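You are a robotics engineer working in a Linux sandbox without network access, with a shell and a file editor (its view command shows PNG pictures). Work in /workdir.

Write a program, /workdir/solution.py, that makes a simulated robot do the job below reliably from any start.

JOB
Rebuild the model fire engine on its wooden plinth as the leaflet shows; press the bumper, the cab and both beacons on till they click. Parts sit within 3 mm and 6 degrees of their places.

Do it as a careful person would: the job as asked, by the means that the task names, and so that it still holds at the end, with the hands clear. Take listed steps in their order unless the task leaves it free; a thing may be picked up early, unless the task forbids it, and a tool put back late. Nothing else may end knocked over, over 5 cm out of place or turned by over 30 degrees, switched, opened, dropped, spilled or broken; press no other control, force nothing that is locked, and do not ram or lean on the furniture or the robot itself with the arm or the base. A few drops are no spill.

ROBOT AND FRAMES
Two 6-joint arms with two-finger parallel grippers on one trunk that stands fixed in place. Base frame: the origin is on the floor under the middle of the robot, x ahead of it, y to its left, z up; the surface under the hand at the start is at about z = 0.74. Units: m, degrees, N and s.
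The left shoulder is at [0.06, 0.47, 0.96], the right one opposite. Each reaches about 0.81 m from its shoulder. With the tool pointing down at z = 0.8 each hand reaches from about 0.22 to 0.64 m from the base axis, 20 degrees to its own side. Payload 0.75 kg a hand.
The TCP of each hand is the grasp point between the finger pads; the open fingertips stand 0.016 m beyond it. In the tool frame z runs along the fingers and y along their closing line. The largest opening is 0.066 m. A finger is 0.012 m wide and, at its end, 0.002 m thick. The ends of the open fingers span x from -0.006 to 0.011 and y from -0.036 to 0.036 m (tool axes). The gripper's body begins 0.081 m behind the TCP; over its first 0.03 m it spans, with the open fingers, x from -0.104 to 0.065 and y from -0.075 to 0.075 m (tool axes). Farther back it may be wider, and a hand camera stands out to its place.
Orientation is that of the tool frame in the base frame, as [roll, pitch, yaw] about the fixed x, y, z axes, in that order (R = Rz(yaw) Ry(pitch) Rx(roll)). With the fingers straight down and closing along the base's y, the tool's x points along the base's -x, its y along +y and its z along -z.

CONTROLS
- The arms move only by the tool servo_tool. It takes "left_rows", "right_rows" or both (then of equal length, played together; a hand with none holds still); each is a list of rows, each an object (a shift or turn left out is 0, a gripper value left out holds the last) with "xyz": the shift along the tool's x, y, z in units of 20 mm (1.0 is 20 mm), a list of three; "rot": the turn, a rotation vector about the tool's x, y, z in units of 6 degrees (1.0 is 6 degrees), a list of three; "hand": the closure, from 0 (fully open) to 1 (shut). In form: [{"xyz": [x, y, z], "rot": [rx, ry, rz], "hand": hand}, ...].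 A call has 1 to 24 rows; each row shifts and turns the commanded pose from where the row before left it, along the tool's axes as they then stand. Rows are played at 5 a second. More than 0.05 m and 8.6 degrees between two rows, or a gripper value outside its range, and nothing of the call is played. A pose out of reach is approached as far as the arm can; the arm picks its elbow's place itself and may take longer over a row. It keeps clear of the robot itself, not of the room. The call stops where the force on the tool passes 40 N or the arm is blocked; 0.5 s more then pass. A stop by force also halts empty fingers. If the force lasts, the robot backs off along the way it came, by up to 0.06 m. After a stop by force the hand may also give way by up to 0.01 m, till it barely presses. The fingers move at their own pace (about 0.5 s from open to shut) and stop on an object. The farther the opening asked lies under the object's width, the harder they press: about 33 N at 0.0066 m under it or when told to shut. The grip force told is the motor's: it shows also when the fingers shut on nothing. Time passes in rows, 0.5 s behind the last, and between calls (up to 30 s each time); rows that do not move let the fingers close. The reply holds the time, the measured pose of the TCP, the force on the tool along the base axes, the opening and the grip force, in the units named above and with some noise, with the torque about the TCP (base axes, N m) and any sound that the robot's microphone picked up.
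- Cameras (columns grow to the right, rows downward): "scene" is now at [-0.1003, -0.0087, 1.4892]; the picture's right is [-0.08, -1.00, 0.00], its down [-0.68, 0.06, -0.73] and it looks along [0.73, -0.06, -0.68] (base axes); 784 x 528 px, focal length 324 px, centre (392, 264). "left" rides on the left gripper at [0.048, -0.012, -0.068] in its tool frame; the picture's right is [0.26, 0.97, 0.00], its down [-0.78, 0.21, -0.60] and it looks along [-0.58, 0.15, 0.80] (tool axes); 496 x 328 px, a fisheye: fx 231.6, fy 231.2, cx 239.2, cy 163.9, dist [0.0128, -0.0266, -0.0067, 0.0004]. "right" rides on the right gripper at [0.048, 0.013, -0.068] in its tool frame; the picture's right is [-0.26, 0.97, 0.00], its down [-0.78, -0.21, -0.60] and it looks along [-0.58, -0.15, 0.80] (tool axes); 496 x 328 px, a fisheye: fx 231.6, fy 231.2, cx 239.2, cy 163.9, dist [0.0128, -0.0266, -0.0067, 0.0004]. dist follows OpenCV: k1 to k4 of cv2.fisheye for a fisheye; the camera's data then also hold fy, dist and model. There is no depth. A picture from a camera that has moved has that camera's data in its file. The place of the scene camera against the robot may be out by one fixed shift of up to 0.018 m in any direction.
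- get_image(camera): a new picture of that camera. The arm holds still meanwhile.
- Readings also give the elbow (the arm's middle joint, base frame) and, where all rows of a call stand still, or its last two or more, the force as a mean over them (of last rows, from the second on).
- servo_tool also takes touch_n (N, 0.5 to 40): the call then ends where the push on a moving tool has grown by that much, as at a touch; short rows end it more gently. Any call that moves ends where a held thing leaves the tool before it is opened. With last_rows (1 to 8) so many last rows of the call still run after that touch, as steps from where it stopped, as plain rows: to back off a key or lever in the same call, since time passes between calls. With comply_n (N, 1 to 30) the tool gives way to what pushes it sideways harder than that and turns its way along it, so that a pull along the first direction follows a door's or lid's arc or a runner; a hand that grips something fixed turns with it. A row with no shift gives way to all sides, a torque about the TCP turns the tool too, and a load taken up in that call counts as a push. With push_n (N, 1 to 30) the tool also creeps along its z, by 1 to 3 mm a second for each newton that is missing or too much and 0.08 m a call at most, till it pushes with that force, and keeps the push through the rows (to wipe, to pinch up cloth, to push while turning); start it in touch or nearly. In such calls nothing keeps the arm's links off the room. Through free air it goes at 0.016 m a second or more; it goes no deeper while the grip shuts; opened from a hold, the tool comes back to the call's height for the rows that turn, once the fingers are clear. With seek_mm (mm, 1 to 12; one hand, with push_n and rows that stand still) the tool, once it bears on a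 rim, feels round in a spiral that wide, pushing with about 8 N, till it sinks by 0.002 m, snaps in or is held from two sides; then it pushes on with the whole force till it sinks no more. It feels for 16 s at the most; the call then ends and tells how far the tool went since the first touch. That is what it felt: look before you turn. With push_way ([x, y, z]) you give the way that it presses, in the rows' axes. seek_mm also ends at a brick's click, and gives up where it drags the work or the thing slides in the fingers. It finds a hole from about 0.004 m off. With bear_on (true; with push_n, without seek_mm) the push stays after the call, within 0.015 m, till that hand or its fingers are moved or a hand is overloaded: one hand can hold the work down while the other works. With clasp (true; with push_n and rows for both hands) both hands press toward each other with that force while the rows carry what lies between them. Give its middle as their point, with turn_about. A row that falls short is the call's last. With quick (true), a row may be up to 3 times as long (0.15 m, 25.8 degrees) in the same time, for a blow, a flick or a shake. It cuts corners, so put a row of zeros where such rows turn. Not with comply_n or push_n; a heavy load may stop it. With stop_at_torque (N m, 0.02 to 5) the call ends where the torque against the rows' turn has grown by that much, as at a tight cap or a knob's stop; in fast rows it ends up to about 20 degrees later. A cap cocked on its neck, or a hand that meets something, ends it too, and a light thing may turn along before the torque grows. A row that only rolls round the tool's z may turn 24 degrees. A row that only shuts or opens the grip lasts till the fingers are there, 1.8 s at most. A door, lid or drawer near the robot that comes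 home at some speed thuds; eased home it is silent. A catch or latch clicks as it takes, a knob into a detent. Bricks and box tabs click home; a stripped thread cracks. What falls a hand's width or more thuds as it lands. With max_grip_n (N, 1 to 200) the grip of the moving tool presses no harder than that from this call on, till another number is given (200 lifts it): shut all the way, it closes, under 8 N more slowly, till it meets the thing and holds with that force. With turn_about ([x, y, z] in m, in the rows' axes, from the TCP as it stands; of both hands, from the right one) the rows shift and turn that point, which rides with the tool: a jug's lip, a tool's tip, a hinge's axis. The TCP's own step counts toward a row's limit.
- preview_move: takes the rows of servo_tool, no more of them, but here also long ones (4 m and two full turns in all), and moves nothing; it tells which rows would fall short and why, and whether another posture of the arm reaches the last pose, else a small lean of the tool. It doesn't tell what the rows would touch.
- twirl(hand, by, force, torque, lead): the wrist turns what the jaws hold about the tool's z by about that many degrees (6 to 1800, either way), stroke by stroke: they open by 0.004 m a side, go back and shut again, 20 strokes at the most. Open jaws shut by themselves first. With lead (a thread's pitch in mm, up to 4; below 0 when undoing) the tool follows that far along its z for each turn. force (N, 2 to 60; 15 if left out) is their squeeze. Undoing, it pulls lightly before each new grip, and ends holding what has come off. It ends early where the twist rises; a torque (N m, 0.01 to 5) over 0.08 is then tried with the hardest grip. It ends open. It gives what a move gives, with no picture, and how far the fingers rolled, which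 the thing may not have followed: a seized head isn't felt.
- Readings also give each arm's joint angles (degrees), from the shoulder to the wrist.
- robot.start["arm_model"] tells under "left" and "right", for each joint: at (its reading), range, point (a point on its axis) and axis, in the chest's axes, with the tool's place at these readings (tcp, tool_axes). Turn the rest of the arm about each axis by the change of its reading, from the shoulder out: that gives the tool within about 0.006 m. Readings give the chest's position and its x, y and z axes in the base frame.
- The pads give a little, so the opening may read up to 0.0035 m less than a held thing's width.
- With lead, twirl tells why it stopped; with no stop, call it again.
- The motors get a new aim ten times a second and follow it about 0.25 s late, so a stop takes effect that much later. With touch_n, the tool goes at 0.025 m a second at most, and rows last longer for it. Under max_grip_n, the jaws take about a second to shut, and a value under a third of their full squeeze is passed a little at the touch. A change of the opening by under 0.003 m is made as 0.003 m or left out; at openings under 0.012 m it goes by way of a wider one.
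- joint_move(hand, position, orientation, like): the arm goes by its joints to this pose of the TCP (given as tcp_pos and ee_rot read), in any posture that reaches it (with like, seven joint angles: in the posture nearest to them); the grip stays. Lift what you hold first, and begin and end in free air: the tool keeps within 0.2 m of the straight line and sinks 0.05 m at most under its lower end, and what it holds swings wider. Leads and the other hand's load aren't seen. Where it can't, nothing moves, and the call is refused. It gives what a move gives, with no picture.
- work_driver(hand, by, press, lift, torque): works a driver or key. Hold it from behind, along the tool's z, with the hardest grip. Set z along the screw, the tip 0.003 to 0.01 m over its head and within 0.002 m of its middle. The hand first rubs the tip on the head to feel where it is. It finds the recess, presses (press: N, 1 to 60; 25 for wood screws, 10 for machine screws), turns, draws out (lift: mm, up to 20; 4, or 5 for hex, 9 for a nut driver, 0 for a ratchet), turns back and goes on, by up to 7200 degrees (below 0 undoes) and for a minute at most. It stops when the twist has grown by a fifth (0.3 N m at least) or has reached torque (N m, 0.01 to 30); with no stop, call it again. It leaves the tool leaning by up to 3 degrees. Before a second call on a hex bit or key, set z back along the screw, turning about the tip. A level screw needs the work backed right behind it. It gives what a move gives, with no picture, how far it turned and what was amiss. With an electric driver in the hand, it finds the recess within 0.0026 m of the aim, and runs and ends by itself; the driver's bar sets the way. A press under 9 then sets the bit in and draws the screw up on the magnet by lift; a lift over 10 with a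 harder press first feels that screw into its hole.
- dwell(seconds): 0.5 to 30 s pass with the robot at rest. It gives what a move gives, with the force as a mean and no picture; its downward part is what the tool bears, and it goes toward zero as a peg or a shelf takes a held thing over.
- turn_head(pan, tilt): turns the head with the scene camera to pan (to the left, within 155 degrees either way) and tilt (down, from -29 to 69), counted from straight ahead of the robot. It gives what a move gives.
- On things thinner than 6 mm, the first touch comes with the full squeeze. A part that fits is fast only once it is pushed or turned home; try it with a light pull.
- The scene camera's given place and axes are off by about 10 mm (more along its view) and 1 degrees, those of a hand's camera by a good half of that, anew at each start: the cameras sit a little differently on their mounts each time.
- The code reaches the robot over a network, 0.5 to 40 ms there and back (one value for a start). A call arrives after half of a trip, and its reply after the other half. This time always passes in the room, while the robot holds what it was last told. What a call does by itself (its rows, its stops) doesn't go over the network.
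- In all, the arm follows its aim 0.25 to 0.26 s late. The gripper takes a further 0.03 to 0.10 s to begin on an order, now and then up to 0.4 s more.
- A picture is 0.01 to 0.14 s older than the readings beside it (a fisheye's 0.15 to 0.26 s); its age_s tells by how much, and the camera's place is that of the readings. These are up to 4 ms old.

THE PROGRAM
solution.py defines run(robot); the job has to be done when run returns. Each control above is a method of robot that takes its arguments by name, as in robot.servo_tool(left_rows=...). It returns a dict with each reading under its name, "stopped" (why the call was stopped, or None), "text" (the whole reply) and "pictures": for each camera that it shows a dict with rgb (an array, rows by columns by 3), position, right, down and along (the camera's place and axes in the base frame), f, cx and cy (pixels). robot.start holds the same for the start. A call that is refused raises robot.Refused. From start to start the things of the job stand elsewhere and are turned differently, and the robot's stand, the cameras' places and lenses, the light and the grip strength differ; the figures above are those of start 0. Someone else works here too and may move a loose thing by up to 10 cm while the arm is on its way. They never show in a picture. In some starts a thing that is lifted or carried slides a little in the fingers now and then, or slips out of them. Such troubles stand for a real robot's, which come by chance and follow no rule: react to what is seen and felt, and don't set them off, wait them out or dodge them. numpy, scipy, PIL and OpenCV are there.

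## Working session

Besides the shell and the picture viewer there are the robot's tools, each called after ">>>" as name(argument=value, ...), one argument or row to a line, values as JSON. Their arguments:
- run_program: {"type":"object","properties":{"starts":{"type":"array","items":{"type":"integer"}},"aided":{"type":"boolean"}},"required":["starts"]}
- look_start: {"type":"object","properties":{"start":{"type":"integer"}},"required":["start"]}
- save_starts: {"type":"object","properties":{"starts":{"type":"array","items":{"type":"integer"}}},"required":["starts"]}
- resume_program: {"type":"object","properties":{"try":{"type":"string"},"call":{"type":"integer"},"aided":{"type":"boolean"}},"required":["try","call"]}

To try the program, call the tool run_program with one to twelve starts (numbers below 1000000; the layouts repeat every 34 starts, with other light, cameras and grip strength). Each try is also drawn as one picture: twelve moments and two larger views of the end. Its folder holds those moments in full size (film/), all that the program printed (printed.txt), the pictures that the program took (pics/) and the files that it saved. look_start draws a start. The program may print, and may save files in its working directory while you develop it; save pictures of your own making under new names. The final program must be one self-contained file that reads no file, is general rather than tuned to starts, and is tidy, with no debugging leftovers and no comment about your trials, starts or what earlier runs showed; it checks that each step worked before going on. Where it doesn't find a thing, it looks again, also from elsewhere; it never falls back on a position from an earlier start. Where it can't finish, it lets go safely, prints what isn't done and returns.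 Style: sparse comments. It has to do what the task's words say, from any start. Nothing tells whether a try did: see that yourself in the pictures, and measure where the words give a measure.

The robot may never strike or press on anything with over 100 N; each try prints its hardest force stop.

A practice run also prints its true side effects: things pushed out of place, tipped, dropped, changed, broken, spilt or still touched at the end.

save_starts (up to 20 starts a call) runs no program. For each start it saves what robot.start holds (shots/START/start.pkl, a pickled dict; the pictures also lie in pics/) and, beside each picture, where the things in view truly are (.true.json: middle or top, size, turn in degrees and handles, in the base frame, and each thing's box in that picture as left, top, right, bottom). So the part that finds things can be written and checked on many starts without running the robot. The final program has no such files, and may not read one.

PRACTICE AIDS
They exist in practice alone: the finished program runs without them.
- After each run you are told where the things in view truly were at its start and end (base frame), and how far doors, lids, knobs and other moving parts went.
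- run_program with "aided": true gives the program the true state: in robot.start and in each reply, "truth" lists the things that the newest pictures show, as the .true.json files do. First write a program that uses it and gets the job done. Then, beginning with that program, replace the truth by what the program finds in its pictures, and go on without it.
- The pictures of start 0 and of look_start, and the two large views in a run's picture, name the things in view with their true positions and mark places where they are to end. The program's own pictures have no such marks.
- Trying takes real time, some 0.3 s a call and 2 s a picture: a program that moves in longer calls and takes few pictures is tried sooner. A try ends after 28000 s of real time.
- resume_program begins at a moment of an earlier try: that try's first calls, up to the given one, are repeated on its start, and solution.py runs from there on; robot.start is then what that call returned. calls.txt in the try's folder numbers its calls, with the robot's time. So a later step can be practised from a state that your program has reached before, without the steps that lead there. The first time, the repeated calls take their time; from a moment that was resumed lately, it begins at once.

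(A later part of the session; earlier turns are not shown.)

```bash
cd /workdir && cat src/x_log.py && cat src/k_look.py
```

```text
import pickle, time, traceback
np.set_printoptions(suppress=True, linewidth=220, precision=2)
LOG=[]; NOTES=[]
def fmt(x): return ' '.join('%.2f'%v for v in np.r_[x[:3],x[3:]/DEG])
def note(*a): NOTES.append('[%d] '%len(LOG)+' '.join(str(x) for x in a).replace('np.float64','').replace('array',''))
class Spy:
    def __init__(s,robot):
        s.robot=robot; s.start=robot.start; s.Refused=robot.Refused; s.truth={}; s.n=0; s.see(robot.start); s.cpu=0
    def see(s,r):
        for t in r.get('truth') or []:
            k=t['name']
            if 'beacon' in k:
                ks=[n for n in s.truth if 'beacon' in n]
                d=[np.linalg.norm(np.array(s.truth[n]['centre'])-t['centre']) for n in ks]
                k=ks[int(np.argmin(d))] if ks and (min(d)<.005 or len(ks)==2) else 'amber beacon %d'%len(ks)
            s.truth[k]=t
    def __getattr__(s,name):
        def call(**kw):
            r=getattr(s.robot,name)(**kw); s.see(r); d=dict(r)
            if r.get('pictures'):
                d['pictures']={}
                for c,p in r['pictures'].items(): s.n+=1; d['pictures'][c]={k:v for k,v in p.items() if k!='rgb'}; d['pictures'][c]['n']=s.n
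            LOG.append((name,kw,d))
            odd=[l for l in r.get('text','').split('\n') if l and not l.startswith(('time','left','right','chest','head','stops so','stopped in'))]
            if name!='get_image' and (odd or r.get('stopped')): note('   >>',name,str(r.get('stopped'))[:110],odd)
            return r
        return call
NAMES={'bumper':'front bumper','headlight panel':'headlight panel','siren':'siren','bell':'brass bell','interior':'cab interior','cab':'fire engine cab','left beacon':'amber beacon 0','right beacon':'amber beacon 1','cradle':'boom cradle','engine cover':'engine cover','ladder':'yellow ladder','locker':'tool locker','turret':'boom turret','main boom':'main boom','basket boom':'basket boom','basket':'rescue basket','chassis':'fire engine chassis'}
SHOTS=[]
_look=Arm.look
def look(self):
    g=self.cal.camera(self.q); p=_look(self); p.n=self.robot.n
    if not p.sure or np.abs(offset(p.T,g)[:3]).max()>1.5: note('   look',self.side,p.n,p.sure,fmt(offset(p.T,g)))
    SHOTS.append(dict(n=p.n,side=self.side,T=p.T,mount=self.mount,opening=p.opening,call=len(LOG),things=[(t.kind.name,t.T) for t in self.scene.things if t.kind],load=(self.load.thing.kind.name,self.load.place) if self.load else None))
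    return p
Arm.look=look
_settle=Arm.settle
def settle(self,goal,point=PAD,**k):
    n=len(LOG); m=self.miss(goal,point); r=_settle(self,goal,point,**k)
    if not r or len(LOG)-n>5: note('   settle',r,len(LOG)-n,m,'->',self.miss(goal,point),offset(self.tool,goal)[3:]/DEG,'trim',self.trim/DEG)
    return r
Arm.settle=settle
def dump(extra=None):
    pickle.dump(dict(log=LOG,shots=SHOTS,extra=extra),open('log.pkl','wb')); open('notes.txt','w').write('\n'.join(NOTES)+'\n')
B=[]
def truth_pose(t):
    return B[0].W@pose([*np.array(t['centre'][:2])*1000,t['foot_top_z'][0]*1000],rz(t['yaw']*DEG))
def versus(thing):
    """the truth of this thing against the estimate: centre shift, yaw, true tilt"""
    b=B[0]
    if getattr(b,'W',None) is None: return ''
    name=NAMES[next(n for n,k,*_ in STEPS+[('chassis',CHASSIS)] if k is thing.kind)].rstrip(' 01')
    ts=[t for k,t in b.robot.truth.items() if k.startswith(name)]
    if not ts: return 'no truth'
    d,t=min(((apply(b.W,np.array(t['centre'])*1000)-thing.centre,t) for t in ts),key=lambda p:np.linalg.norm(p[0]))
    return 'TRUTH %s yaw %.0f tilt %s/%.0f'%(d.round(1),rotvec(truth_pose(t)[:3,:3]@thing.T[:3,:3].T)[2]/DEG,t.get('tilt',0),np.arccos(min(1,thing.T[2,2]))/DEG)
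_find=Bench.find
def find(self,kinds,*a,**k):
    t0=time.process_time(); r=_find(self,kinds,*a,**k); tr=self.robot.truth
    if len(kinds)==16 and tr:
        ok=[x for x in r if x.kind.name!='beacon' and NAMES[next(n for n,k,*_ in STEPS if k is x.kind)] in tr]
        A=np.array([tr[NAMES[next(n for n,k,*_ in STEPS if k is x.kind)]]['centre'] for x in ok])*1000; Q=np.array([x.centre for x in ok]); keep=np.ones(len(A),bool)
        for lim in (20,5,2.5,0):
            a=A[keep]-A[keep].mean(0); b=Q[keep]-Q[keep].mean(0)
            th=np.arctan2((a[:,0]*b[:,1]-a[:,1]*b[:,0]).sum(),(a[:,:2]*b[:,:2]).sum()); self.W=pose(Q[keep].mean(0)-rz(th)@A[keep].mean(0),rz(th))
            e=np.linalg.norm(apply(self.W,A)-Q,axis=1); keep=e<max(lim,np.median(e)*2)
    for x in r:
        if len(kinds)<16 or x.merit<1.2 or x.lead<.15 or tr and x in ok and e[ok.index(x)]>2.5: note('   found',x.kind.name,x.centre.round(),'%.2f %.2f'%(x.merit,x.lead),versus(x))
    note('   find took %.0f s'%(time.process_time()-t0)); return r
Bench.find=find
_in_hand=Builder.in_hand
def in_hand(self,arm,pic,*a):
    P=arm.load.place; _in_hand(self,arm,pic,*a); note('   in hand',pic.n,fmt(offset(arm.load.place,P)),'width %.1f'%arm.width,versus(arm.load.thing))
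Builder.in_hand=in_hand
_locate=Builder.locate
def locate(self,thing,pic,*a,**k):
    P=thing.T; r=_locate(self,thing,pic,*a,**k); note('   locate',pic.n,fmt(offset(thing.T,P)),'share %.2f'%r,versus(thing)); return r
Builder.locate=locate
_inspect=Builder.inspect
def inspect(self,thing):
    ok=_inspect(self,thing); note('   RESULT',thing.kind.name,self.robot.n,ok,versus(thing)); return ok
Builder.inspect=inspect
_init=Builder.__init__
def init(self,robot): _init(self,robot); B.append(self)
Builder.__init__=init
CKPT={}; ALLKINDS={k.name:k for k in [CHASSIS]+[s[1] for s in STEPS]}
def checkpoint(b,tag):
    ts=b.scene.things
    CKPT[len(LOG)]=copy.deepcopy(dict(tag=tag,arms=[{k:(vars(v) if k=='cal' else v) for k,v in vars(a).items() if k not in('robot','scene','load')} for a in b.arms],
        loads=[a.load and dict(vars(a.load),thing=ts.index(a.load.thing)) for a in b.arms],
        things=[(t.kind and t.kind.name,t.T) for t in ts],built={n:ts.index(t) for n,t in b.built.items()},loose=[ts.index(t) for t in b.loose],
        lost=[(k.name,x) for k,x in b.lost],midline=b.scene.midline,W=getattr(b,'W',None),truth=b.robot.truth))
    note('CKPT',tag)
def restore(b,c):
    for a,d in zip(b.arms,c['arms']):
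        vars(a.cal).update(d.pop('cal')); vars(a).update(d)
    fixed=[b.scene.board.shape,EASEL,WALL,FOOT]
    ts=b.scene.things=[Thing(ALLKINDS[k].shape,T,ALLKINDS[k]) if k else Thing(fixed[i],T) for i,(k,T) in enumerate(c['things'])]
    b.scene.board,b.easel,b.scene.midline,b.W,b.robot.truth=ts[0],ts[1],c['midline'],c['W'],c['truth']
    b.built={n:ts[i] for n,i in c['built'].items()}; b.loose=[ts[i] for i in c['loose']]; b.lost=[(ALLKINDS[k],x) for k,x in c['lost']]
    for a,l in zip(b.arms,c['loads']):
        if l: a.load=Load.__new__(Load); vars(a.load).update(l,thing=ts[l['thing']])
_transfer=Builder.transfer
def transfer(self,step,*a): checkpoint(self,step[0]); return _transfer(self,step,*a)
Builder.transfer=transfer
_press_home=Builder.press_home
def press_home(self,thing): checkpoint(self,'press '+thing.kind.name); return _press_home(self,thing)
Builder.press_home=press_home
RESUME=None; EXPERIMENT=None
_run=run
def run(robot):
    spy=Spy(robot)
    try:
        if RESUME:
            start,cs=pickle.load(open('/workdir/runs/%s/ckpt.pkl'%RESUME[0],'rb')); spy.start=start; b=Builder(spy); restore(b,cs[RESUME[1]]); LOG.extend([('old',{},{})]*RESUME[1])
            (EXPERIMENT or Builder.build)(b)
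        else: _run(spy)
    except Exception: note(traceback.format_exc()); print(traceback.format_exc()[-600:])
    finally:
        b=B[0]; note('cpu %.0f'%time.process_time())
        print('built',len(b.built)-1,'calls',len(LOG),'pictures',spy.n,'troubles',[n.split('TROUBLE')[1] for n in NOTES if 'TROUBLE' in n])
        dump(dict(W=getattr(b,'W',None),built={n:t.T for n,t in b.built.items()},easel=b.easel.T))
        pickle.dump((spy.start,CKPT),open('ckpt.pkl','wb'))


# Looking round

# Views of the left half of the table: the spot looked at, the distance, the heading and the tilt.
SURVEY = [(-120, 370, 215, 0, 10), (40, 400, 215, 20, 15), (250, 400, 230, 0, 42), (270, 270, 240, -20, 45),
          (130, 300, 200, -30, 25), (90, 90, 260, -45, 25), (-60, 10, 230, -70, 35), (-110, 170, 200, -100, 10),
          (20, 210, 200, -60, 15), (-20, 300, 190, -40, 30)]
TALLEST = 62.0


class Bench:
    """The two arms and what they have seen."""

    def __init__(self, robot):
        self.robot, self.scene = robot, Scene()
        self.arms = [Arm(robot, side, pose(), self.scene) for side in ("left", "right")]

    def get_bearings(self):
        """Takes the arms out of the head's view, and finds the board and what stands round it."""
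        for arm in self.arms:
            arm.jump(inverse(arm.shoulder, raised(arm.reading, max(1000 - arm.reading[2, 3], 5)))[0])
            count = int(np.linalg.norm(offset(forward(arm.shoulder, arm.home), arm.reading)[:3]) / 30) + 2
            arm.parked = arm.play(np.linspace(arm.q, arm.home, count) - sag(arm.home))
        for pan, tilt in ((-4, 52), (10, 45), (-20, 45), (0, 62)):
            self.robot.turn_head(pan=pan, tilt=tilt)
            self.robot.dwell(seconds=0.5)
            self.overview = Picture(self.robot.get_image(camera="scene")["pictures"]["scene"])
            board = find_board(self.overview)
            if board is not None:
                break
        else:
            raise Trouble("the work board isn't in sight")
        for arm in self.arms:
            arm.cal = Calibration(arm.shoulder, arm.mount, inv(board))
        self.overview.T = inv(fit_board(self.overview, board)) @ self.overview.told
        self.easel, self.scene.midline = Thing(EASEL, find_easel(self.overview)), inv(board)[1, 3]
        self.scene.things += [self.easel, Thing(WALL, pose()), Thing(FOOT, inv(board))]

    def park(self, but=None):
        for arm in self.arms:
            if arm is not but and not arm.parked:
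                arm.travel(arm.tool_at(arm.home))
                arm.parked = True

    def survey(self):
        """Pictures of the whole table. They also tell how each arm truly stands and where its fingers are."""
        everything, self.scene.floor = [], TALLEST
        for arm in self.arms:
            self.park(but=arm)
            arm.grip(OPEN)
            pictures = []
            for x, y, distance, heading, tilt in SURVEY:
                _, tool = arm.vantage(np.array([x, arm.outward * y, 0]), distance, lambda headings, tilts: (
                    wrap(headings - arm.outward * heading * DEG) / 0.5) ** 2 + ((tilts - tilt * DEG) / 0.2) ** 2)
                if tool is not None and arm.route(arm.tool, tool):
                    arm.travel(tool)
                    pictures.append(arm.look())
            if arm.cal.sightings < 3:
                raise Trouble("the %s camera can't make out the board" % arm.side)
            arm.grip(20)
            arm.fit_fingers(pictures[-4:] + [arm.look()])
            arm.grip(OPEN)
            pictures = [pic for pic in pictures if pic.sure or pic.sightings >= 3]
            for pic in pictures:
                arm.mask_fingers(pic)
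            arm.appraise(*pictures)
            everything += pictures
        self.scene.floor = TABLE
        prior = spread(np.array([15, 15, 0.1]), np.array([0.1, 0.1, 4]))
        self.easel.T = self.scene.fit(self.easel, everything + [self.overview], prior, reaches=(9, 7, 5, 3, 2))[0]
        return everything

    def view(self, target, distance, tilt, earlier=(), floor=TABLE, across=(0, 0, 0)):
        """A new picture of the target, across this direction and unlike the earlier ones; None if no hand gets there."""
        def wish(headings, tilts):
            sight = np.c_[np.cos(headings) * np.sin(tilts), np.sin(headings) * np.sin(tilts), -np.cos(tilts)]
            return ((tilts - tilt * DEG) / 0.25) ** 2 + 12 * (sight @ across) ** 2 + sum(
                4 * np.exp(4 * (sight @ unit(target - pic.T[:3, 3]) - 1)) for pic in earlier)

        self.scene.floor = floor
        try:
            ways = [(*arm.vantage(target, distance, wish), arm) for arm in self.arms]
            _, tool, arm = min(ways, key=lambda way: way[0] + 2 * way[2].parked + 5 * bool(way[2].load))
            if tool is None:
                return None
            self.park(but=arm)
            arm.travel(tool)
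        except Trouble:
            return None
        finally:
            self.scene.floor = TABLE
        return arm.appraise(arm.look())

    def find(self, kinds, pictures, near=None):
        """Looks round till a part of each of these kinds is made out beyond doubt, and gives those found."""
        found, looked, pictures = [], [], list(pictures)

        def weights(xy):
            weight = np.where((xy[..., 0] < 340) & (np.abs(xy[..., 1]) < 480), 1.0, 0.1)
            if near is not None:
                weight = weight * (0.02 + np.exp(-((xy - near[:2]) ** 2).sum(-1) / 140 ** 2))
            for spot in looked:
                weight = weight * (1 - 0.9 * np.exp(-((xy - spot[:2]) ** 2).sum(-1) / 50 ** 2))
            return weight

        def sights(thing, distance=200, central=0.95):
            return [pic for pic in pictures if np.linalg.norm(pic.T[:3, 3] - thing.centre) < distance
                    and pic.shows(pic.project(thing.centre)) and pic.T[:3, 2] @ unit(thing.centre - pic.T[:3, 3]) > central]

        for turns_left in range(24, -1, -1):
            found += self.scene.detect(Counter(kinds) - Counter(thing.kind for thing in found), pictures)
            doubtful = [thing for thing in found if len(sights(thing)) < 3 * thing.doubtful + (thing.lead < 0.08)
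                        or len(sights(thing, 350, 0.7)) < 3]
            note("find", len(pictures), len(found), "of", len(kinds), [(t.kind.name, t.centre.round(), round(t.merit, 2), round(t.lead, 2)) for t in doubtful])
            if not turns_left or len(found) == len(kinds) and not doubtful:
                break
            views = [self.view(thing.centre, max(125, thing.shape.radius + 70), 42, sights(thing), across=thing.length)
                     for thing in sorted(doubtful, key=lambda thing: thing.centre[1])]
            if len(found) < len(kinds):
                target = self.scene.unseen(pictures, weights)
                earlier = [pic for pic in pictures if pic.shows(pic.project(target))][-2:]
                views.append(self.view(target, 200, 15, earlier, TALLEST))
                looked.append(target)
                note("   looked at", target)
            elif not any(views):
                break
            pictures += filter(None, views)
            for thing in doubtful:
                found.remove(thing)
                self.scene.things.remove(thing)
        return found
```

>>> run_program(
  starts=[107,109,111,114,116,117],
  aided=true,
)

```text
start 107: the program did not end by itself; ended at 586 s after 223 calls; force stops 0; side effects: none; picture: runs/021_start107/film.png
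truly, at the start (base frame, m): fire engine chassis middle [0.52, -0.043, 0.784], turned 92.0 degrees; headlight panel middle [0.511, 0.192, 0.757], turned -2.0 degrees; brass bell middle [0.585, 0.3, 0.756], turned -54.0 degrees; siren middle [0.545, 0.283, 0.758], turned 94.0 degrees; cab interior middle [0.441, 0.206, 0.765], turned 111.0 degrees; engine cover middle [0.325, 0.22, 0.761], turned -55.0 degrees; tool locker middle [0.536, -0.435, 0.755], turned 65.0 degrees; yellow ladder middle [0.526, -0.297, 0.755], turned -43.0 degrees; boom cradle middle [0.361, 0.088, 0.767], turned 92.0 degrees; boom turret middle [0.424, -0.468, 0.764], turned -18.0 degrees; main boom middle [0.403, -0.118, 0.758], turned 106.0 degrees; basket boom middle [0.302, -0.21, 0.754], turned 94.0 degrees; rescue basket middle [0.31, -0.415, 0.76], turned -11.0 degrees; front bumper middle [0.715, 0.232, 0.748], turned 161.0 degrees; fire engine cab middle [0.412, 0.294, 0.778], turned -97.0 degrees; amber beacon middle [0.411, 0.119, 0.755], turned -85.0 degrees
truly, at the end (base frame, m): fire engine chassis middle [0.52, -0.043, 0.784], turned 92.0 degrees; headlight panel middle [0.511, 0.192, 0.757], turned -2.0 degrees; cab interior middle [0.441, 0.206, 0.765], turned 111.0 degrees; engine cover middle [0.325, 0.22, 0.761], turned -55.0 degrees; tool locker middle [0.536, -0.435, 0.755], turned 65.0 degrees; yellow ladder middle [0.526, -0.297, 0.755], turned -43.0 degrees; boom cradle middle [0.361, 0.088, 0.767], turned 92.0 degrees; boom turret middle [0.424, -0.468, 0.764], turned -18.0 degrees; main boom middle [0.403, -0.118, 0.758], turned 106.0 degrees; basket boom middle [0.302, -0.21, 0.754], turned 94.0 degrees; rescue basket middle [0.31, -0.415, 0.76], turned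 -11.0 degrees; front bumper middle [0.715, 0.232, 0.748], turned 161.0 degrees; fire engine cab middle [0.487, 0.32, 0.778], turned -105.0 degrees; amber beacon middle [0.411, 0.119, 0.755], turned -85.0 degrees; amber beacon middle [0.427, 0.001, 0.755], turned -117.0 degrees

start 109: the program ran to its end; ended at 1752 s after 1345 calls; force stops 0; side effects: none; picture: runs/021_start109/film.png
truly, at the start (base frame, m): fire engine chassis middle [0.494, -0.066, 0.784], turned -89.0 degrees; headlight panel middle [0.701, 0.21, 0.749], turned -117.0 degrees; brass bell middle [0.529, 0.229, 0.756], turned -110.0 degrees; siren middle [0.741, 0.301, 0.75], turned -139.0 degrees; cab interior middle [0.366, 0.195, 0.765], turned -30.0 degrees; engine cover middle [0.281, 0.099, 0.761], turned -24.0 degrees; tool locker middle [0.603, -0.412, 0.754], turned -115.0 degrees; yellow ladder middle [0.516, -0.343, 0.755], turned 79.0 degrees; boom cradle middle [0.426, -0.403, 0.767], turned 124.0 degrees; boom turret middle [0.325, -0.369, 0.764], turned 36.0 degrees; main boom middle [0.382, -0.028, 0.758], turned 89.0 degrees; basket boom middle [0.315, -0.085, 0.754], turned -88.0 degrees; rescue basket middle [0.537, -0.468, 0.76], turned -14.0 degrees; front bumper middle [0.542, 0.316, 0.756], turned -110.0 degrees; fire engine cab middle [0.313, 0.279, 0.778], turned -97.0 degrees; amber beacon middle [0.375, 0.278, 0.755], turned 86.0 degrees
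truly, at the end (base frame, m): fire engine chassis middle [0.495, -0.066, 0.784], turned -89.0 degrees; headlight panel middle [0.491, 0.091, 0.8], turned -89.0 degrees; brass bell middle [0.521, 0.097, 0.799], turned -167.0 degrees; siren middle [0.461, 0.096, 0.8], turned -91.0 degrees; cab interior middle [0.492, 0.055, 0.801], turned -89.0 degrees; engine cover middle [0.493, -0.009, 0.809], turned -89.0 degrees; tool locker middle [0.467, -0.106, 0.819], turned -89.0 degrees; yellow ladder middle [0.523, -0.105, 0.819], turned 91.0 degrees; boom cradle middle [0.494, -0.04, 0.831], turned 91.0 degrees; boom turret middle [0.497, -0.196, 0.828], turned 1.0 degrees; main boom middle [0.496, -0.111, 0.848], turned -89.0 degrees; basket boom middle [0.496, -0.129, 0.858], turned -89.0 degrees; rescue basket middle [0.498, -0.229, 0.868], turned 91.0 degrees; front bumper middle [0.491, 0.098, 0.788], turned -89.0 degrees; fire engine cab middle [0.492, 0.046, 0.814], turned -90.0 degrees; amber beacon middle [0.508, 0.056, 0.845], turned 148.0 degrees
built 16 calls 1345 pictures 166 troubles [' turret the grip on the turret missed']

start 111: the program ran to its end; ended at 1873 s after 1455 calls; force stops 0; side effects: none; picture: runs/021_start111/film.png
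truly, at the start (base frame, m): fire engine chassis middle [0.561, -0.047, 0.784], turned -90.0 degrees; headlight panel middle [0.539, 0.178, 0.757], turned -87.0 degrees; siren middle [0.67, 0.209, 0.75], turned -100.0 degrees; cab interior middle [0.365, 0.265, 0.765], turned -55.0 degrees; engine cover middle [0.35, 0.18, 0.761], turned 40.0 degrees; tool locker middle [0.636, -0.394, 0.755], turned 14.0 degrees; yellow ladder middle [0.671, -0.318, 0.752], turned -42.0 degrees; boom cradle middle [0.476, -0.311, 0.767], turned 105.0 degrees; boom turret middle [0.499, -0.476, 0.764], turned -43.0 degrees; main boom middle [0.451, -0.052, 0.758], turned -88.0 degrees; basket boom middle [0.369, -0.111, 0.754], turned -105.0 degrees; rescue basket middle [0.395, -0.449, 0.76], turned 135.0 degrees; front bumper middle [0.611, 0.25, 0.756], turned -169.0 degrees; fire engine cab middle [0.473, 0.386, 0.778], turned -145.0 degrees; green work board middle [0.489, -0.047, 0.744], turned -90.0 degrees
truly, at the end (base frame, m): fire engine chassis middle [0.562, -0.047, 0.784], turned -90.0 degrees; headlight panel middle [0.562, 0.111, 0.8], turned -89.0 degrees; cab interior middle [0.562, 0.075, 0.801], turned -90.0 degrees; engine cover middle [0.562, 0.01, 0.809], turned -91.0 degrees; tool locker middle [0.534, -0.087, 0.819], turned 90.0 degrees; yellow ladder middle [0.59, -0.087, 0.819], turned 90.0 degrees; boom cradle middle [0.562, -0.021, 0.831], turned -90.0 degrees; boom turret middle [0.561, -0.177, 0.828], turned -90.0 degrees; main boom middle [0.561, -0.092, 0.848], turned -90.0 degrees; basket boom middle [0.561, -0.109, 0.858], turned -90.0 degrees; rescue basket middle [0.561, -0.209, 0.868], turned 90.0 degrees; front bumper middle [0.562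, 0.117, 0.788], turned -90.0 degrees; fire engine cab middle [0.562, 0.066, 0.814], turned -90.0 degrees; amber beacon middle [0.578, 0.075, 0.845], turned -147.0 degrees; amber beacon middle [0.546, 0.075, 0.845], turned 162.0 degrees
built 16 calls 1455 pictures 160 troubles []

start 114: the program ran to its end; ended at 1818 s after 1325 calls; force stops 0; side effects: none; picture: runs/021_start114/film.png
truly, at the start (base frame, m): fire engine chassis middle [0.498, -0.038, 0.784], turned -90.0 degrees; headlight panel middle [0.556, 0.344, 0.757], turned 154.0 degrees; brass bell middle [0.521, 0.268, 0.756], turned -155.0 degrees; siren middle [0.591, 0.271, 0.758], turned -54.0 degrees; cab interior middle [0.338, 0.19, 0.765], turned -169.0 degrees; engine cover middle [0.429, 0.201, 0.761], turned 134.0 degrees; tool locker middle [0.494, -0.358, 0.755], turned 136.0 degrees; yellow ladder middle [0.709, -0.343, 0.747], turned -141.0 degrees; boom cradle middle [0.363, -0.171, 0.767], turned 29.0 degrees; boom turret middle [0.296, -0.3, 0.764], turned -44.0 degrees; main boom middle [0.388, -0.043, 0.758], turned -87.0 degrees; basket boom middle [0.318, -0.053, 0.754], turned -89.0 degrees; rescue basket middle [0.355, -0.442, 0.76], turned 152.0 degrees; front bumper middle [0.565, 0.212, 0.756], turned 131.0 degrees; fire engine cab middle [0.481, 0.386, 0.778], turned 88.0 degrees; amber beacon middle [0.335, 0.334, 0.755], turned -23.0 degrees
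truly, at the end (base frame, m): fire engine chassis middle [0.498, -0.038, 0.784], turned -90.0 degrees; headlight panel middle [0.498, 0.12, 0.8], turned -90.0 degrees; siren middle [0.468, 0.125, 0.8], turned -90.0 degrees; cab interior middle [0.498, 0.084, 0.801], turned -90.0 degrees; engine cover middle [0.499, 0.019, 0.809], turned -90.0 degrees; tool locker middle [0.471, -0.078, 0.819], turned 90.0 degrees; boom cradle middle [0.498, -0.012, 0.831], turned -89.0 degrees; boom turret middle [0.499, -0.167, 0.828], turned -90.0 degrees; main boom middle [0.499, -0.082, 0.848], turned -89.0 degrees; basket boom middle [0.499, -0.099, 0.858], turned -89.0 degrees; rescue basket middle [0.5, -0.199, 0.868], turned -90.0 degrees; front bumper middle [0.498, 0.126, 0.788], turned -90.0 degrees; fire engine cab middle [0.498, 0.075, 0.814], turned -90.0 degrees; amber beacon middle [0.482, 0.084, 0.845], turned -109.0 degrees
built 16 calls 1325 pictures 165 troubles []

start 116: the program ran to its end; ended at 1910 s after 1401 calls; force stops 0; side effects: none; picture: runs/021_start116/film.png
truly, at the start (base frame, m): fire engine chassis middle [0.507, -0.036, 0.784], turned -91.0 degrees; headlight panel middle [0.542, 0.289, 0.757], turned -12.0 degrees; siren middle [0.593, 0.219, 0.758], turned -129.0 degrees; cab interior middle [0.372, 0.214, 0.765], turned 149.0 degrees; engine cover middle [0.527, 0.368, 0.761], turned 78.0 degrees; tool locker middle [0.544, -0.304, 0.755], turned -173.0 degrees; yellow ladder middle [0.594, -0.412, 0.752], turned 167.0 degrees; boom cradle middle [0.337, -0.129, 0.767], turned 126.0 degrees; boom turret middle [0.402, -0.278, 0.764], turned -91.0 degrees; main boom middle [0.445, -0.346, 0.758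], turned -91.0 degrees; basket boom middle [0.338, -0.32, 0.754], turned 89.0 degrees; rescue basket middle [0.4, -0.443, 0.76], turned 163.0 degrees; front bumper middle [0.632, 0.302, 0.754], turned 119.0 degrees; fire engine cab middle [0.435, 0.306, 0.778], turned -82.0 degrees; amber beacon middle [0.309, -0.007, 0.755], turned 103.0 degrees; amber beacon middle [0.284, 0.151, 0.755], turned -159.0 degrees
truly, at the end (base frame, m): fire engine chassis middle [0.507, -0.036, 0.784], turned -91.0 degrees; headlight panel middle [0.511, 0.122, 0.8], turned -90.0 degrees; siren middle [0.481, 0.128, 0.8], turned -91.0 degrees; cab interior middle [0.51, 0.085, 0.801], turned -91.0 degrees; engine cover middle [0.509, 0.021, 0.809], turned -91.0 degrees; tool locker middle [0.479, -0.075, 0.819], turned -91.0 degrees; boom cradle middle [0.508, -0.01, 0.831], turned -91.0 degrees; boom turret middle [0.505, -0.166, 0.828], turned -91.0 degrees; main boom middle [0.506, -0.081, 0.848], turned -91.0 degrees; basket boom middle [0.506, -0.098, 0.858], turned -91.0 degrees; rescue basket middle [0.504, -0.199, 0.868], turned -91.0 degrees; front bumper middle [0.511, 0.128, 0.788], turned -92.0 degrees; fire engine cab middle [0.51, 0.077, 0.814], turned -91.0 degrees; amber beacon middle [0.494, 0.087, 0.845], turned 111.0 degrees
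built 16 calls 1401 pictures 171 troubles []

start 117: the program ran to its end; ended at 4279 s after 1559 calls; force stops 1, the hardest at 40 N; side effects: none; picture: runs/021_start117/film.png
truly, at the start (base frame, m): fire engine chassis middle [0.498, -0.039, 0.784], turned -89.0 degrees; headlight panel middle [0.6, 0.308, 0.755], turned 76.0 degrees; brass bell middle [0.561, 0.183, 0.756], turned -116.0 degrees; siren middle [0.479, 0.187, 0.758], turned -90.0 degrees; cab interior middle [0.308, 0.361, 0.765], turned 22.0 degrees; engine cover middle [0.319, 0.251, 0.761], turned 135.0 degrees; tool locker middle [0.546, -0.297, 0.755], turned -123.0 degrees; yellow ladder middle [0.488, -0.335, 0.755], turned -86.0 degrees; boom cradle middle [0.508, -0.441, 0.767], turned 145.0 degrees; boom turret middle [0.351, -0.309, 0.764], turned 4.0 degrees; main boom middle [0.379, -0.066, 0.758], turned 94.0 degrees; basket boom middle [0.318, -0.059, 0.754], turned -88.0 degrees; rescue basket middle [0.409, -0.435, 0.76], turned -77.0 degrees; front bumper middle [0.505, 0.223, 0.756], turned -93.0 degrees; fire engine cab middle [0.422, 0.312, 0.778], turned -91.0 degrees; amber beacon middle [0.268, 0.18, 0.755], turned -87.0 degrees
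truly, at the end (base frame, m): fire engine chassis middle [0.498, -0.04, 0.784], turned -89.0 degrees; headlight panel middle [0.495, 0.118, 0.8], turned -88.0 degrees; brass bell middle [0.561, 0.183, 0.756], turned -116.0 degrees; cab interior middle [0.308, 0.361, 0.765], turned 22.0 degrees; engine cover middle [0.319, 0.251, 0.761], turned 135.0 degrees; tool locker middle [0.546, -0.297, 0.755], turned -123.0 degrees; yellow ladder middle [0.488, -0.335, 0.755], turned -86.0 degrees; boom cradle middle [0.508, -0.441, 0.767], turned 145.0 degrees; boom turret middle [0.351, -0.309, 0.764], turned 4.0 degrees; main boom middle [0.379, -0.066, 0.758], turned 94.0 degrees; basket boom middle [0.318, -0.059, 0.754], turned -88.0 degrees; rescue basket middle [0.409, -0.435, 0.76], turned -77.0 degrees; front bumper middle [0.494, 0.124, 0.788], turned -89.0 degrees; fire engine cab middle [0.412, 0.215, 0.778], turned -90.0 degrees; amber beacon middle [0.455, 0.374, 0.755], turned -33.0 degrees; amber beacon middle [0.268, 0.18, 0.755], turned -87.0 degrees
Stopped: the siren won't go on. Not done: siren, bell, interior, cab, left beacon, right beacon, engine cover, cradle, ladder, locker, turret, main boom, basket boom, basket.
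built 2 calls 1559 pictures 366 troubles [' siren the siren is nowhere to be seen', ' siren the siren is nowhere to be seen', ' siren the siren is nowhere to be seen', ' siren the siren is nowhere to be seen', ' siren the siren is nowhere to be seen', ' siren the siren is nowhere to be seen', ' siren the siren is nowhere to be seen', ' siren the siren is nowhere to be seen', ' siren the siren is nowhere to be seen', ' siren the siren is nowhere to be seen', ' siren the siren is nowhere to be seen', ' siren the siren is nowhere to be seen']
```

```bash
cd /workdir; ls runs/021_start107; tail -5 runs/021_start107/calls.txt | cut -c1-300; cat runs/021_start107/printed.txt | tail -20; grep -E 'find|found|PLAN|TROUBLE|RESULT|SITS|PRESS|STEADY|steady|tipping|>>' runs/021_start107/notes.txt | cut -c1-260 | tail -20
```

```text
calls.txt
film
film.png
pics
printed.txt
solution.py
219 571.0 s get_image
220 581.9 s servo_tool
221 584.8 s servo_tool
222 585.8 s dwell
223 585.8 s get_imagegrep: runs/021_start107/notes.txt: No such file or directory
```

```bash
cd /workdir && awk '/CKPT siren/{f=1} f' runs/021_start117/notes.txt | cut -c1-240 | head -70
```

```text
[428] CKPT siren
[428] find 0 0 of 1 []
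[432]    looked at [174. 356.  -3.]
[432] find 1 1 of 1 [('siren', ([ 58., 228.,  10.]), (1.3), (0.41))]
[435] find 2 0 of 1 []
[438]    looked at [ 12. 294.   5.]
[438] find 3 0 of 1 []
[442]    look left 82 False -0.02 0.06 0.02 -0.05 -0.09 -0.00
[442]    looked at [296. 472.  -3.]
[442] find 4 0 of 1 []
[446]    looked at [-28. 250.   5.]
[446] find 5 0 of 1 []
[449]    looked at [-30. 238.   5.]
[449] find 6 0 of 1 []
[453]    looked at [174. 264.  -3.]
[453] find 7 0 of 1 []
[456]    looked at [-104.  464.   -3.]
[456] find 8 0 of 1 []
[461]    looked at [178. -26.  -3.]
[461] find 9 0 of 1 []
[468]    looked at [314. 472.  -3.]
[468] find 10 0 of 1 []
[474]    looked at [ 208. -364.   -3.]
[474] find 11 0 of 1 []
[478]    looked at [ 174. -252.   -3.]
[478] find 12 0 of 1 []
[481]    looked at [ 178. -412.   -3.]
[481] find 13 0 of 1 []
[484]    looked at [ 106. -444.   -3.]
[484] find 14 0 of 1 []
[487]    looked at [-184. -366.   -3.]
[487] find 15 0 of 1 []
[490]    looked at [-184. -420.   -3.]
[490] find 16 0 of 1 []
[495]    looked at [ -52. -448.   -3.]
[495] find 17 0 of 1 []
[500]    looked at [  20. -446.   -3.]
[500] find 18 0 of 1 []
[503]    looked at [-184.  -42.   -3.]
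[503] find 19 0 of 1 []
[508]    looked at [-132. -448.   -3.]
[508] find 20 0 of 1 []
[511]    looked at [ 178. -182.   -3.]
[511] find 21 0 of 1 []
[517]    looked at [-184.  344.   -3.]
[517] find 22 0 of 1 []
[522]    looked at [176. 192.  -3.]
[522] find 23 0 of 1 []
[527]    looked at [-184. -122.   -3.]
[527] find 24 0 of 1 []
[527]    find took 59 s
[527] TROUBLE siren the siren is nowhere to be seen
[529] CKPT siren
[529] find 0 0 of 1 []
[533]    looked at [174. 356.  -3.]
[533] find 1 1 of 1 [('siren', ([ 59., 228.,  10.]), (1.31), (0.46))]
[536] find 2 0 of 1 []
[539]    looked at [ 14. 302.   5.]
[539] find 3 0 of 1 []
[543]    look left 106 False 0.10 -0.00 0.10 0.00 -0.00 0.00
[543]    looked at [298. 470.  -3.]
[543] find 4 0 of 1 []
[546]    looked at [ -6. 212.   5.]
[546] find 5 0 of 1 []
[550]    looked at [-40. 264.   5.]
[550] find 6 0 of 1 []
[554]    looked at [174. 264.  -3.]
[554] find 7 0 of 1 []
[558]    looked at [-32. 244.   5.]
[558] find 8 0 of 1 []
```

```bash
cd /workdir && wc runs/021_start107/printed.txt; awk '{print $1,$2,$4}' runs/021_start107/calls.txt | awk '{d=$2-p; p=$2; if (d>6) printf "%s:%s:%s(+%.0f) ", $1,$2,$3,d}'; echo; ls -la --time-style=full-iso runs/021_start107 runs/021_start107/pics | cut -c30-120 | tail -12; for s in 107 109 111 114 116 117; do ls -la --time-style=full-iso runs/021_start$s/calls.txt; done; dmesg 2>/dev/null | tail -5; free -m
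```

```text
0 0 0 runs/021_start107/printed.txt
43:58.8:servo_tool(+6) 79:129.9:servo_tool(+30) 103:181.0:servo_tool(+7) 107:200.8:servo_tool(+16) 121:233.7:servo_tool(+7) 125:245.8:servo_tool(+10) 128:253.3:servo_tool(+6) 133:276.6:servo_tool(+13) 139:298.3:servo_tool(+9) 145:317.6:servo_tool(+10) 150:331.4:servo_tool(+8) 156:351.4:servo_tool(+10) 161:368.4:servo_tool(+9) 166:388.9:servo_tool(+13) 171:406.1:servo_tool(+10) 174:417.4:servo_tool(+10) 179:435.9:servo_tool(+10) 182:445.6:servo_tool(+9) 186:456.3:servo_tool(+9) 189:468.0:servo_tool(+11) 195:492.2:servo_tool(+11) 199:505.5:servo_tool(+8) 204:524.2:servo_tool(+11) 208:539.4:servo_tool(+10) 214:556.1:servo_tool(+8) 217:570.0:servo_tool(+13) 220:581.9:servo_tool(+11) 
81 1970-01-01 00:00:00.000000000 +0000 238_right.json
92 1970-01-01 00:00:00.000000000 +0000 238_right.png
79 1970-01-01 00:00:00.000000000 +0000 242_right.json
19 1970-01-01 00:00:00.000000000 +0000 242_right.png
70 1970-01-01 00:00:00.000000000 +0000 249_left.json
41 1970-01-01 00:00:00.000000000 +0000 249_left.png
76 1970-01-01 00:00:00.000000000 +0000 252_left.json
02 1970-01-01 00:00:00.000000000 +0000 252_left.png
79 1970-01-01 00:00:00.000000000 +0000 256_left.json
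37 1970-01-01 00:00:00.000000000 +0000 256_left.png
75 1970-01-01 00:00:00.000000000 +0000 260_left.json
50 1970-01-01 00:00:00.000000000 +0000 260_left.png
-rw-r--r-- 1 agent agent 4594 1970-01-01 00:00:00.000000000 +0000 runs/021_start107/calls.txt
-rw-r--r-- 1 agent agent 30633 1970-01-01 00:00:00.000000000 +0000 runs/021_start109/calls.txt
-rw-r--r-- 1 agent agent 33406 1970-01-01 00:00:00.000000000 +0000 runs/021_start111/calls.txt
-rw-r--r-- 1 agent agent 30187 1970-01-01 00:00:00.000000000 +0000 runs/021_start114/calls.txt
-rw-r--r-- 1 agent agent 32053 1970-01-01 00:00:00.000000000 +0000 runs/021_start116/calls.txt
-rw-r--r-- 1 agent agent 35135 1970-01-01 00:00:00.000000000 +0000 runs/021_start117/calls.txt
               total        used        free      shared  buff/cache   available
Mem:            3984         316        3703          13         179        3668
Swap:              0           0           0
```

```bash
cd /workdir && awk '/CKPT siren/{exit} {print}' runs/021_start117/notes.txt | grep -vE '  down|  press|settle' | cut -c1-240 | head -90
```

```text
[11]    look left 2 True -35.32 6.05 0.95 -0.56 1.01 -1.44
[17]    look left 4 True 2.20 3.16 -2.07 0.37 0.02 0.04
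[47]    look right 13 True -31.97 2.22 1.18 -0.65 -0.49 -1.92
[50]    look right 14 True 1.29 2.77 0.01 -0.06 -0.15 -0.12
[78] find 20 1 of 1 []
[78]    found chassis [72. -0. 36.] 1.42 0.82 
[78]    find took 2 s
[78] find 20 15 of 16 [('locker', ([ 115., -260.,    7.]), (1.65), (0.18)), ('interior', ([-110.,  406.,   17.]), (1.66), (0.7)), ('turret', ([ -82., -267.,   17.]), (1.68), 1), ('cover', ([-100.,  296.,   13.]), (1.47), (0.12)), ('beacon',
[103]    look left 30 True 1.67 0.46 -0.03 0.00 0.16 0.05
[115]    look left 33 False 0.20 -0.00 -0.00 0.00 0.00 0.00
[115]    looked at [300. 472.  -3.]
[115] find 30 15 of 16 [('panel', ([183., 345.,   7.]), (0.91), (0.13)), ('siren', ([ 58., 228.,  10.]), (1.03), (0.46))]
[128]    looked at [238. 110.  -3.]
[128] find 33 15 of 16 [('siren', ([ 58., 228.,  10.]), (1.03), (0.43))]
[135]    looked at [-184. -436.   -3.]
[135] find 35 14 of 16 []
[138]    looked at [-184.  -20.   -3.]
[138] find 36 14 of 16 []
[144]    look left 40 True -0.34 -0.06 -2.53 0.10 0.27 -0.06
[144]    looked at [304. 474.  -3.]
[144] find 37 14 of 16 []
[147]    looked at [174. 120.  -3.]
[147] find 38 14 of 16 []
[152]    looked at [-184.  286.   -3.]
[152] find 39 14 of 16 []
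[155]    looked at [172. 294.  -3.]
[155] find 40 14 of 16 []
[159]    looked at [-184.  412.   -3.]
[159] find 41 14 of 16 []
[165]    looked at [238. -84.  -3.]
[165] find 42 14 of 16 []
[169]    looked at [-184. -230.   -3.]
[169] find 43 14 of 16 []
[172]    looked at [ 170. -414.   -3.]
[172] find 44 14 of 16 []
[177]    looked at [-158. -444.   -3.]
[177] find 45 14 of 16 []
[180]    looked at [158.  16.   5.]
[180] find 46 14 of 16 []
[185]    looked at [-184.   96.   -3.]
[185] find 47 14 of 16 []
[188]    looked at [-184. -120.   -3.]
[188] find 48 14 of 16 []
[193]    looked at [ 250. -208.   -3.]
[193] find 49 14 of 16 []
[196]    looked at [-184. -300.   -3.]
[196] find 50 14 of 16 []
[199]    looked at [ 112. -444.   -3.]
[199] find 51 14 of 16 []
[205]    looked at [-184.  182.   -3.]
[205] find 52 14 of 16 []
[208]    looked at [-184.  446.   -3.]
[208] find 53 14 of 16 []
[214]    looked at [246.  12.  -3.]
[214] find 54 14 of 16 []
[219]    looked at [-184.  350.   -3.]
[219] find 55 14 of 16 []
[223]    looked at [302. 170.  -3.]
[223] find 56 14 of 16 []
[223]    find took 313 s
[223] CKPT bumper
[223] PLAN bumper left cost 1.2 width 22.6 opening 38.6 [ 85.38 262.33   8.69] -> [ 72.4  164.32  31.03] True [ 0.13 -0.01 -0.99]
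[226]    locate 60 0.03 -0.07 0.01 0.00 -0.00 0.02 share 0.74 TRUTH [-0.3 -0.1 -0.5] yaw -0 tilt 0/0
[226]    likeness 1.41
[232]    locate 61 0.00 -0.01 0.01 0.00 0.00 -0.04 share 0.72 TRUTH [-0.3 -0.1 -0.5] yaw -0 tilt 0/0
[238]    gripped 22.1 23.3
[240]    held 62 -0.27 -0.07 0.02 0.09 -0.01 0.33 0.68
[241]    astray 0.85 -0.05 0.11 0.01 0.15 0.38 [ 0.83 -0.06  0.12]
[244]    follow 0 match 0.87/0.87 share 0.68/0.68
[244]    in hand 63 0.02 -0.01 -0.02 -0.04 -0.04 0.04 width 22.1 TRUTH [-0.  -0.3  0.3] yaw 0 tilt 0/0
[244]    watch chassis -0.04 -0.00 0.00 0.01 -0.01 0.01 0.65
[248]    follow 0 match 0.87/0.87 share 0.68/0.68
[248]    in hand 64 0.02 -0.00 -0.02 -0.03 -0.03 0.01 width 22.1 TRUTH [ 0.3  0.3 -0.2] yaw -0 tilt 0/0
[248]    watch chassis -0.02 -0.07 0.01 0.02 -0.01 0.00 0.64
[267]    SITS bumper 65 0.12 -0.06 1.42 0.23 -0.01 0.01 [(-1.23)] there 0.94
[267]    RESULT bumper 65 True TRUTH [-0.5 -0.6  1.5] yaw -0 tilt 0/0
[267] CKPT press bumper
[267]    PRESS bumper [ 0.08 -0.07 -0.99] [-0.76  0.64 -0.1 ] 0.2
[291]    >> servo_tool stopped in row 5 (left hand): the force on the tool passed its limit at 40 N (the readings are from after the  []
[293]    PRESS bumper [ 0.05 -0.09 -0.99] [-1.   -0.   -0.05] 0.2
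[323]    >> servo_tool None ['heard: snap']
[326] CKPT headlight panel
[326] PLAN headlight panel left cost 6.1 width 8.4 opening 32.0 [182.85 345.28   7.04] -> [ 80.23 300.09   0.05] False [ 0.12 -0.1  -0.99]
[329]    locate 68 0.32 0.53 -0.30 0.88 -0.90 -0.84 share 0.63 TRUTH [ 0.  -0.7 -0.5] yaw 1 tilt 15/14
[329]    likeness 1.17
[343]    locate 69 0.55 -0.05 -0.44 -0.25 -0.71 0.08 share 0.60 TRUTH [-0.4 -0.7 -0.1] yaw 1 tilt 15/13
[350]    gripped 6.8999999999999995 26.1
[352]    held 70 0.00 0.12 -0.01 0.18 -0.00 -0.19 0.43
[353]    astray -0.49 0.17 -0.52 0.02 -0.09 0.03 [-0.47  0.17 -0.52]
[356]    follow 1 match 0.72/0.62 share 0.42/0.49
```

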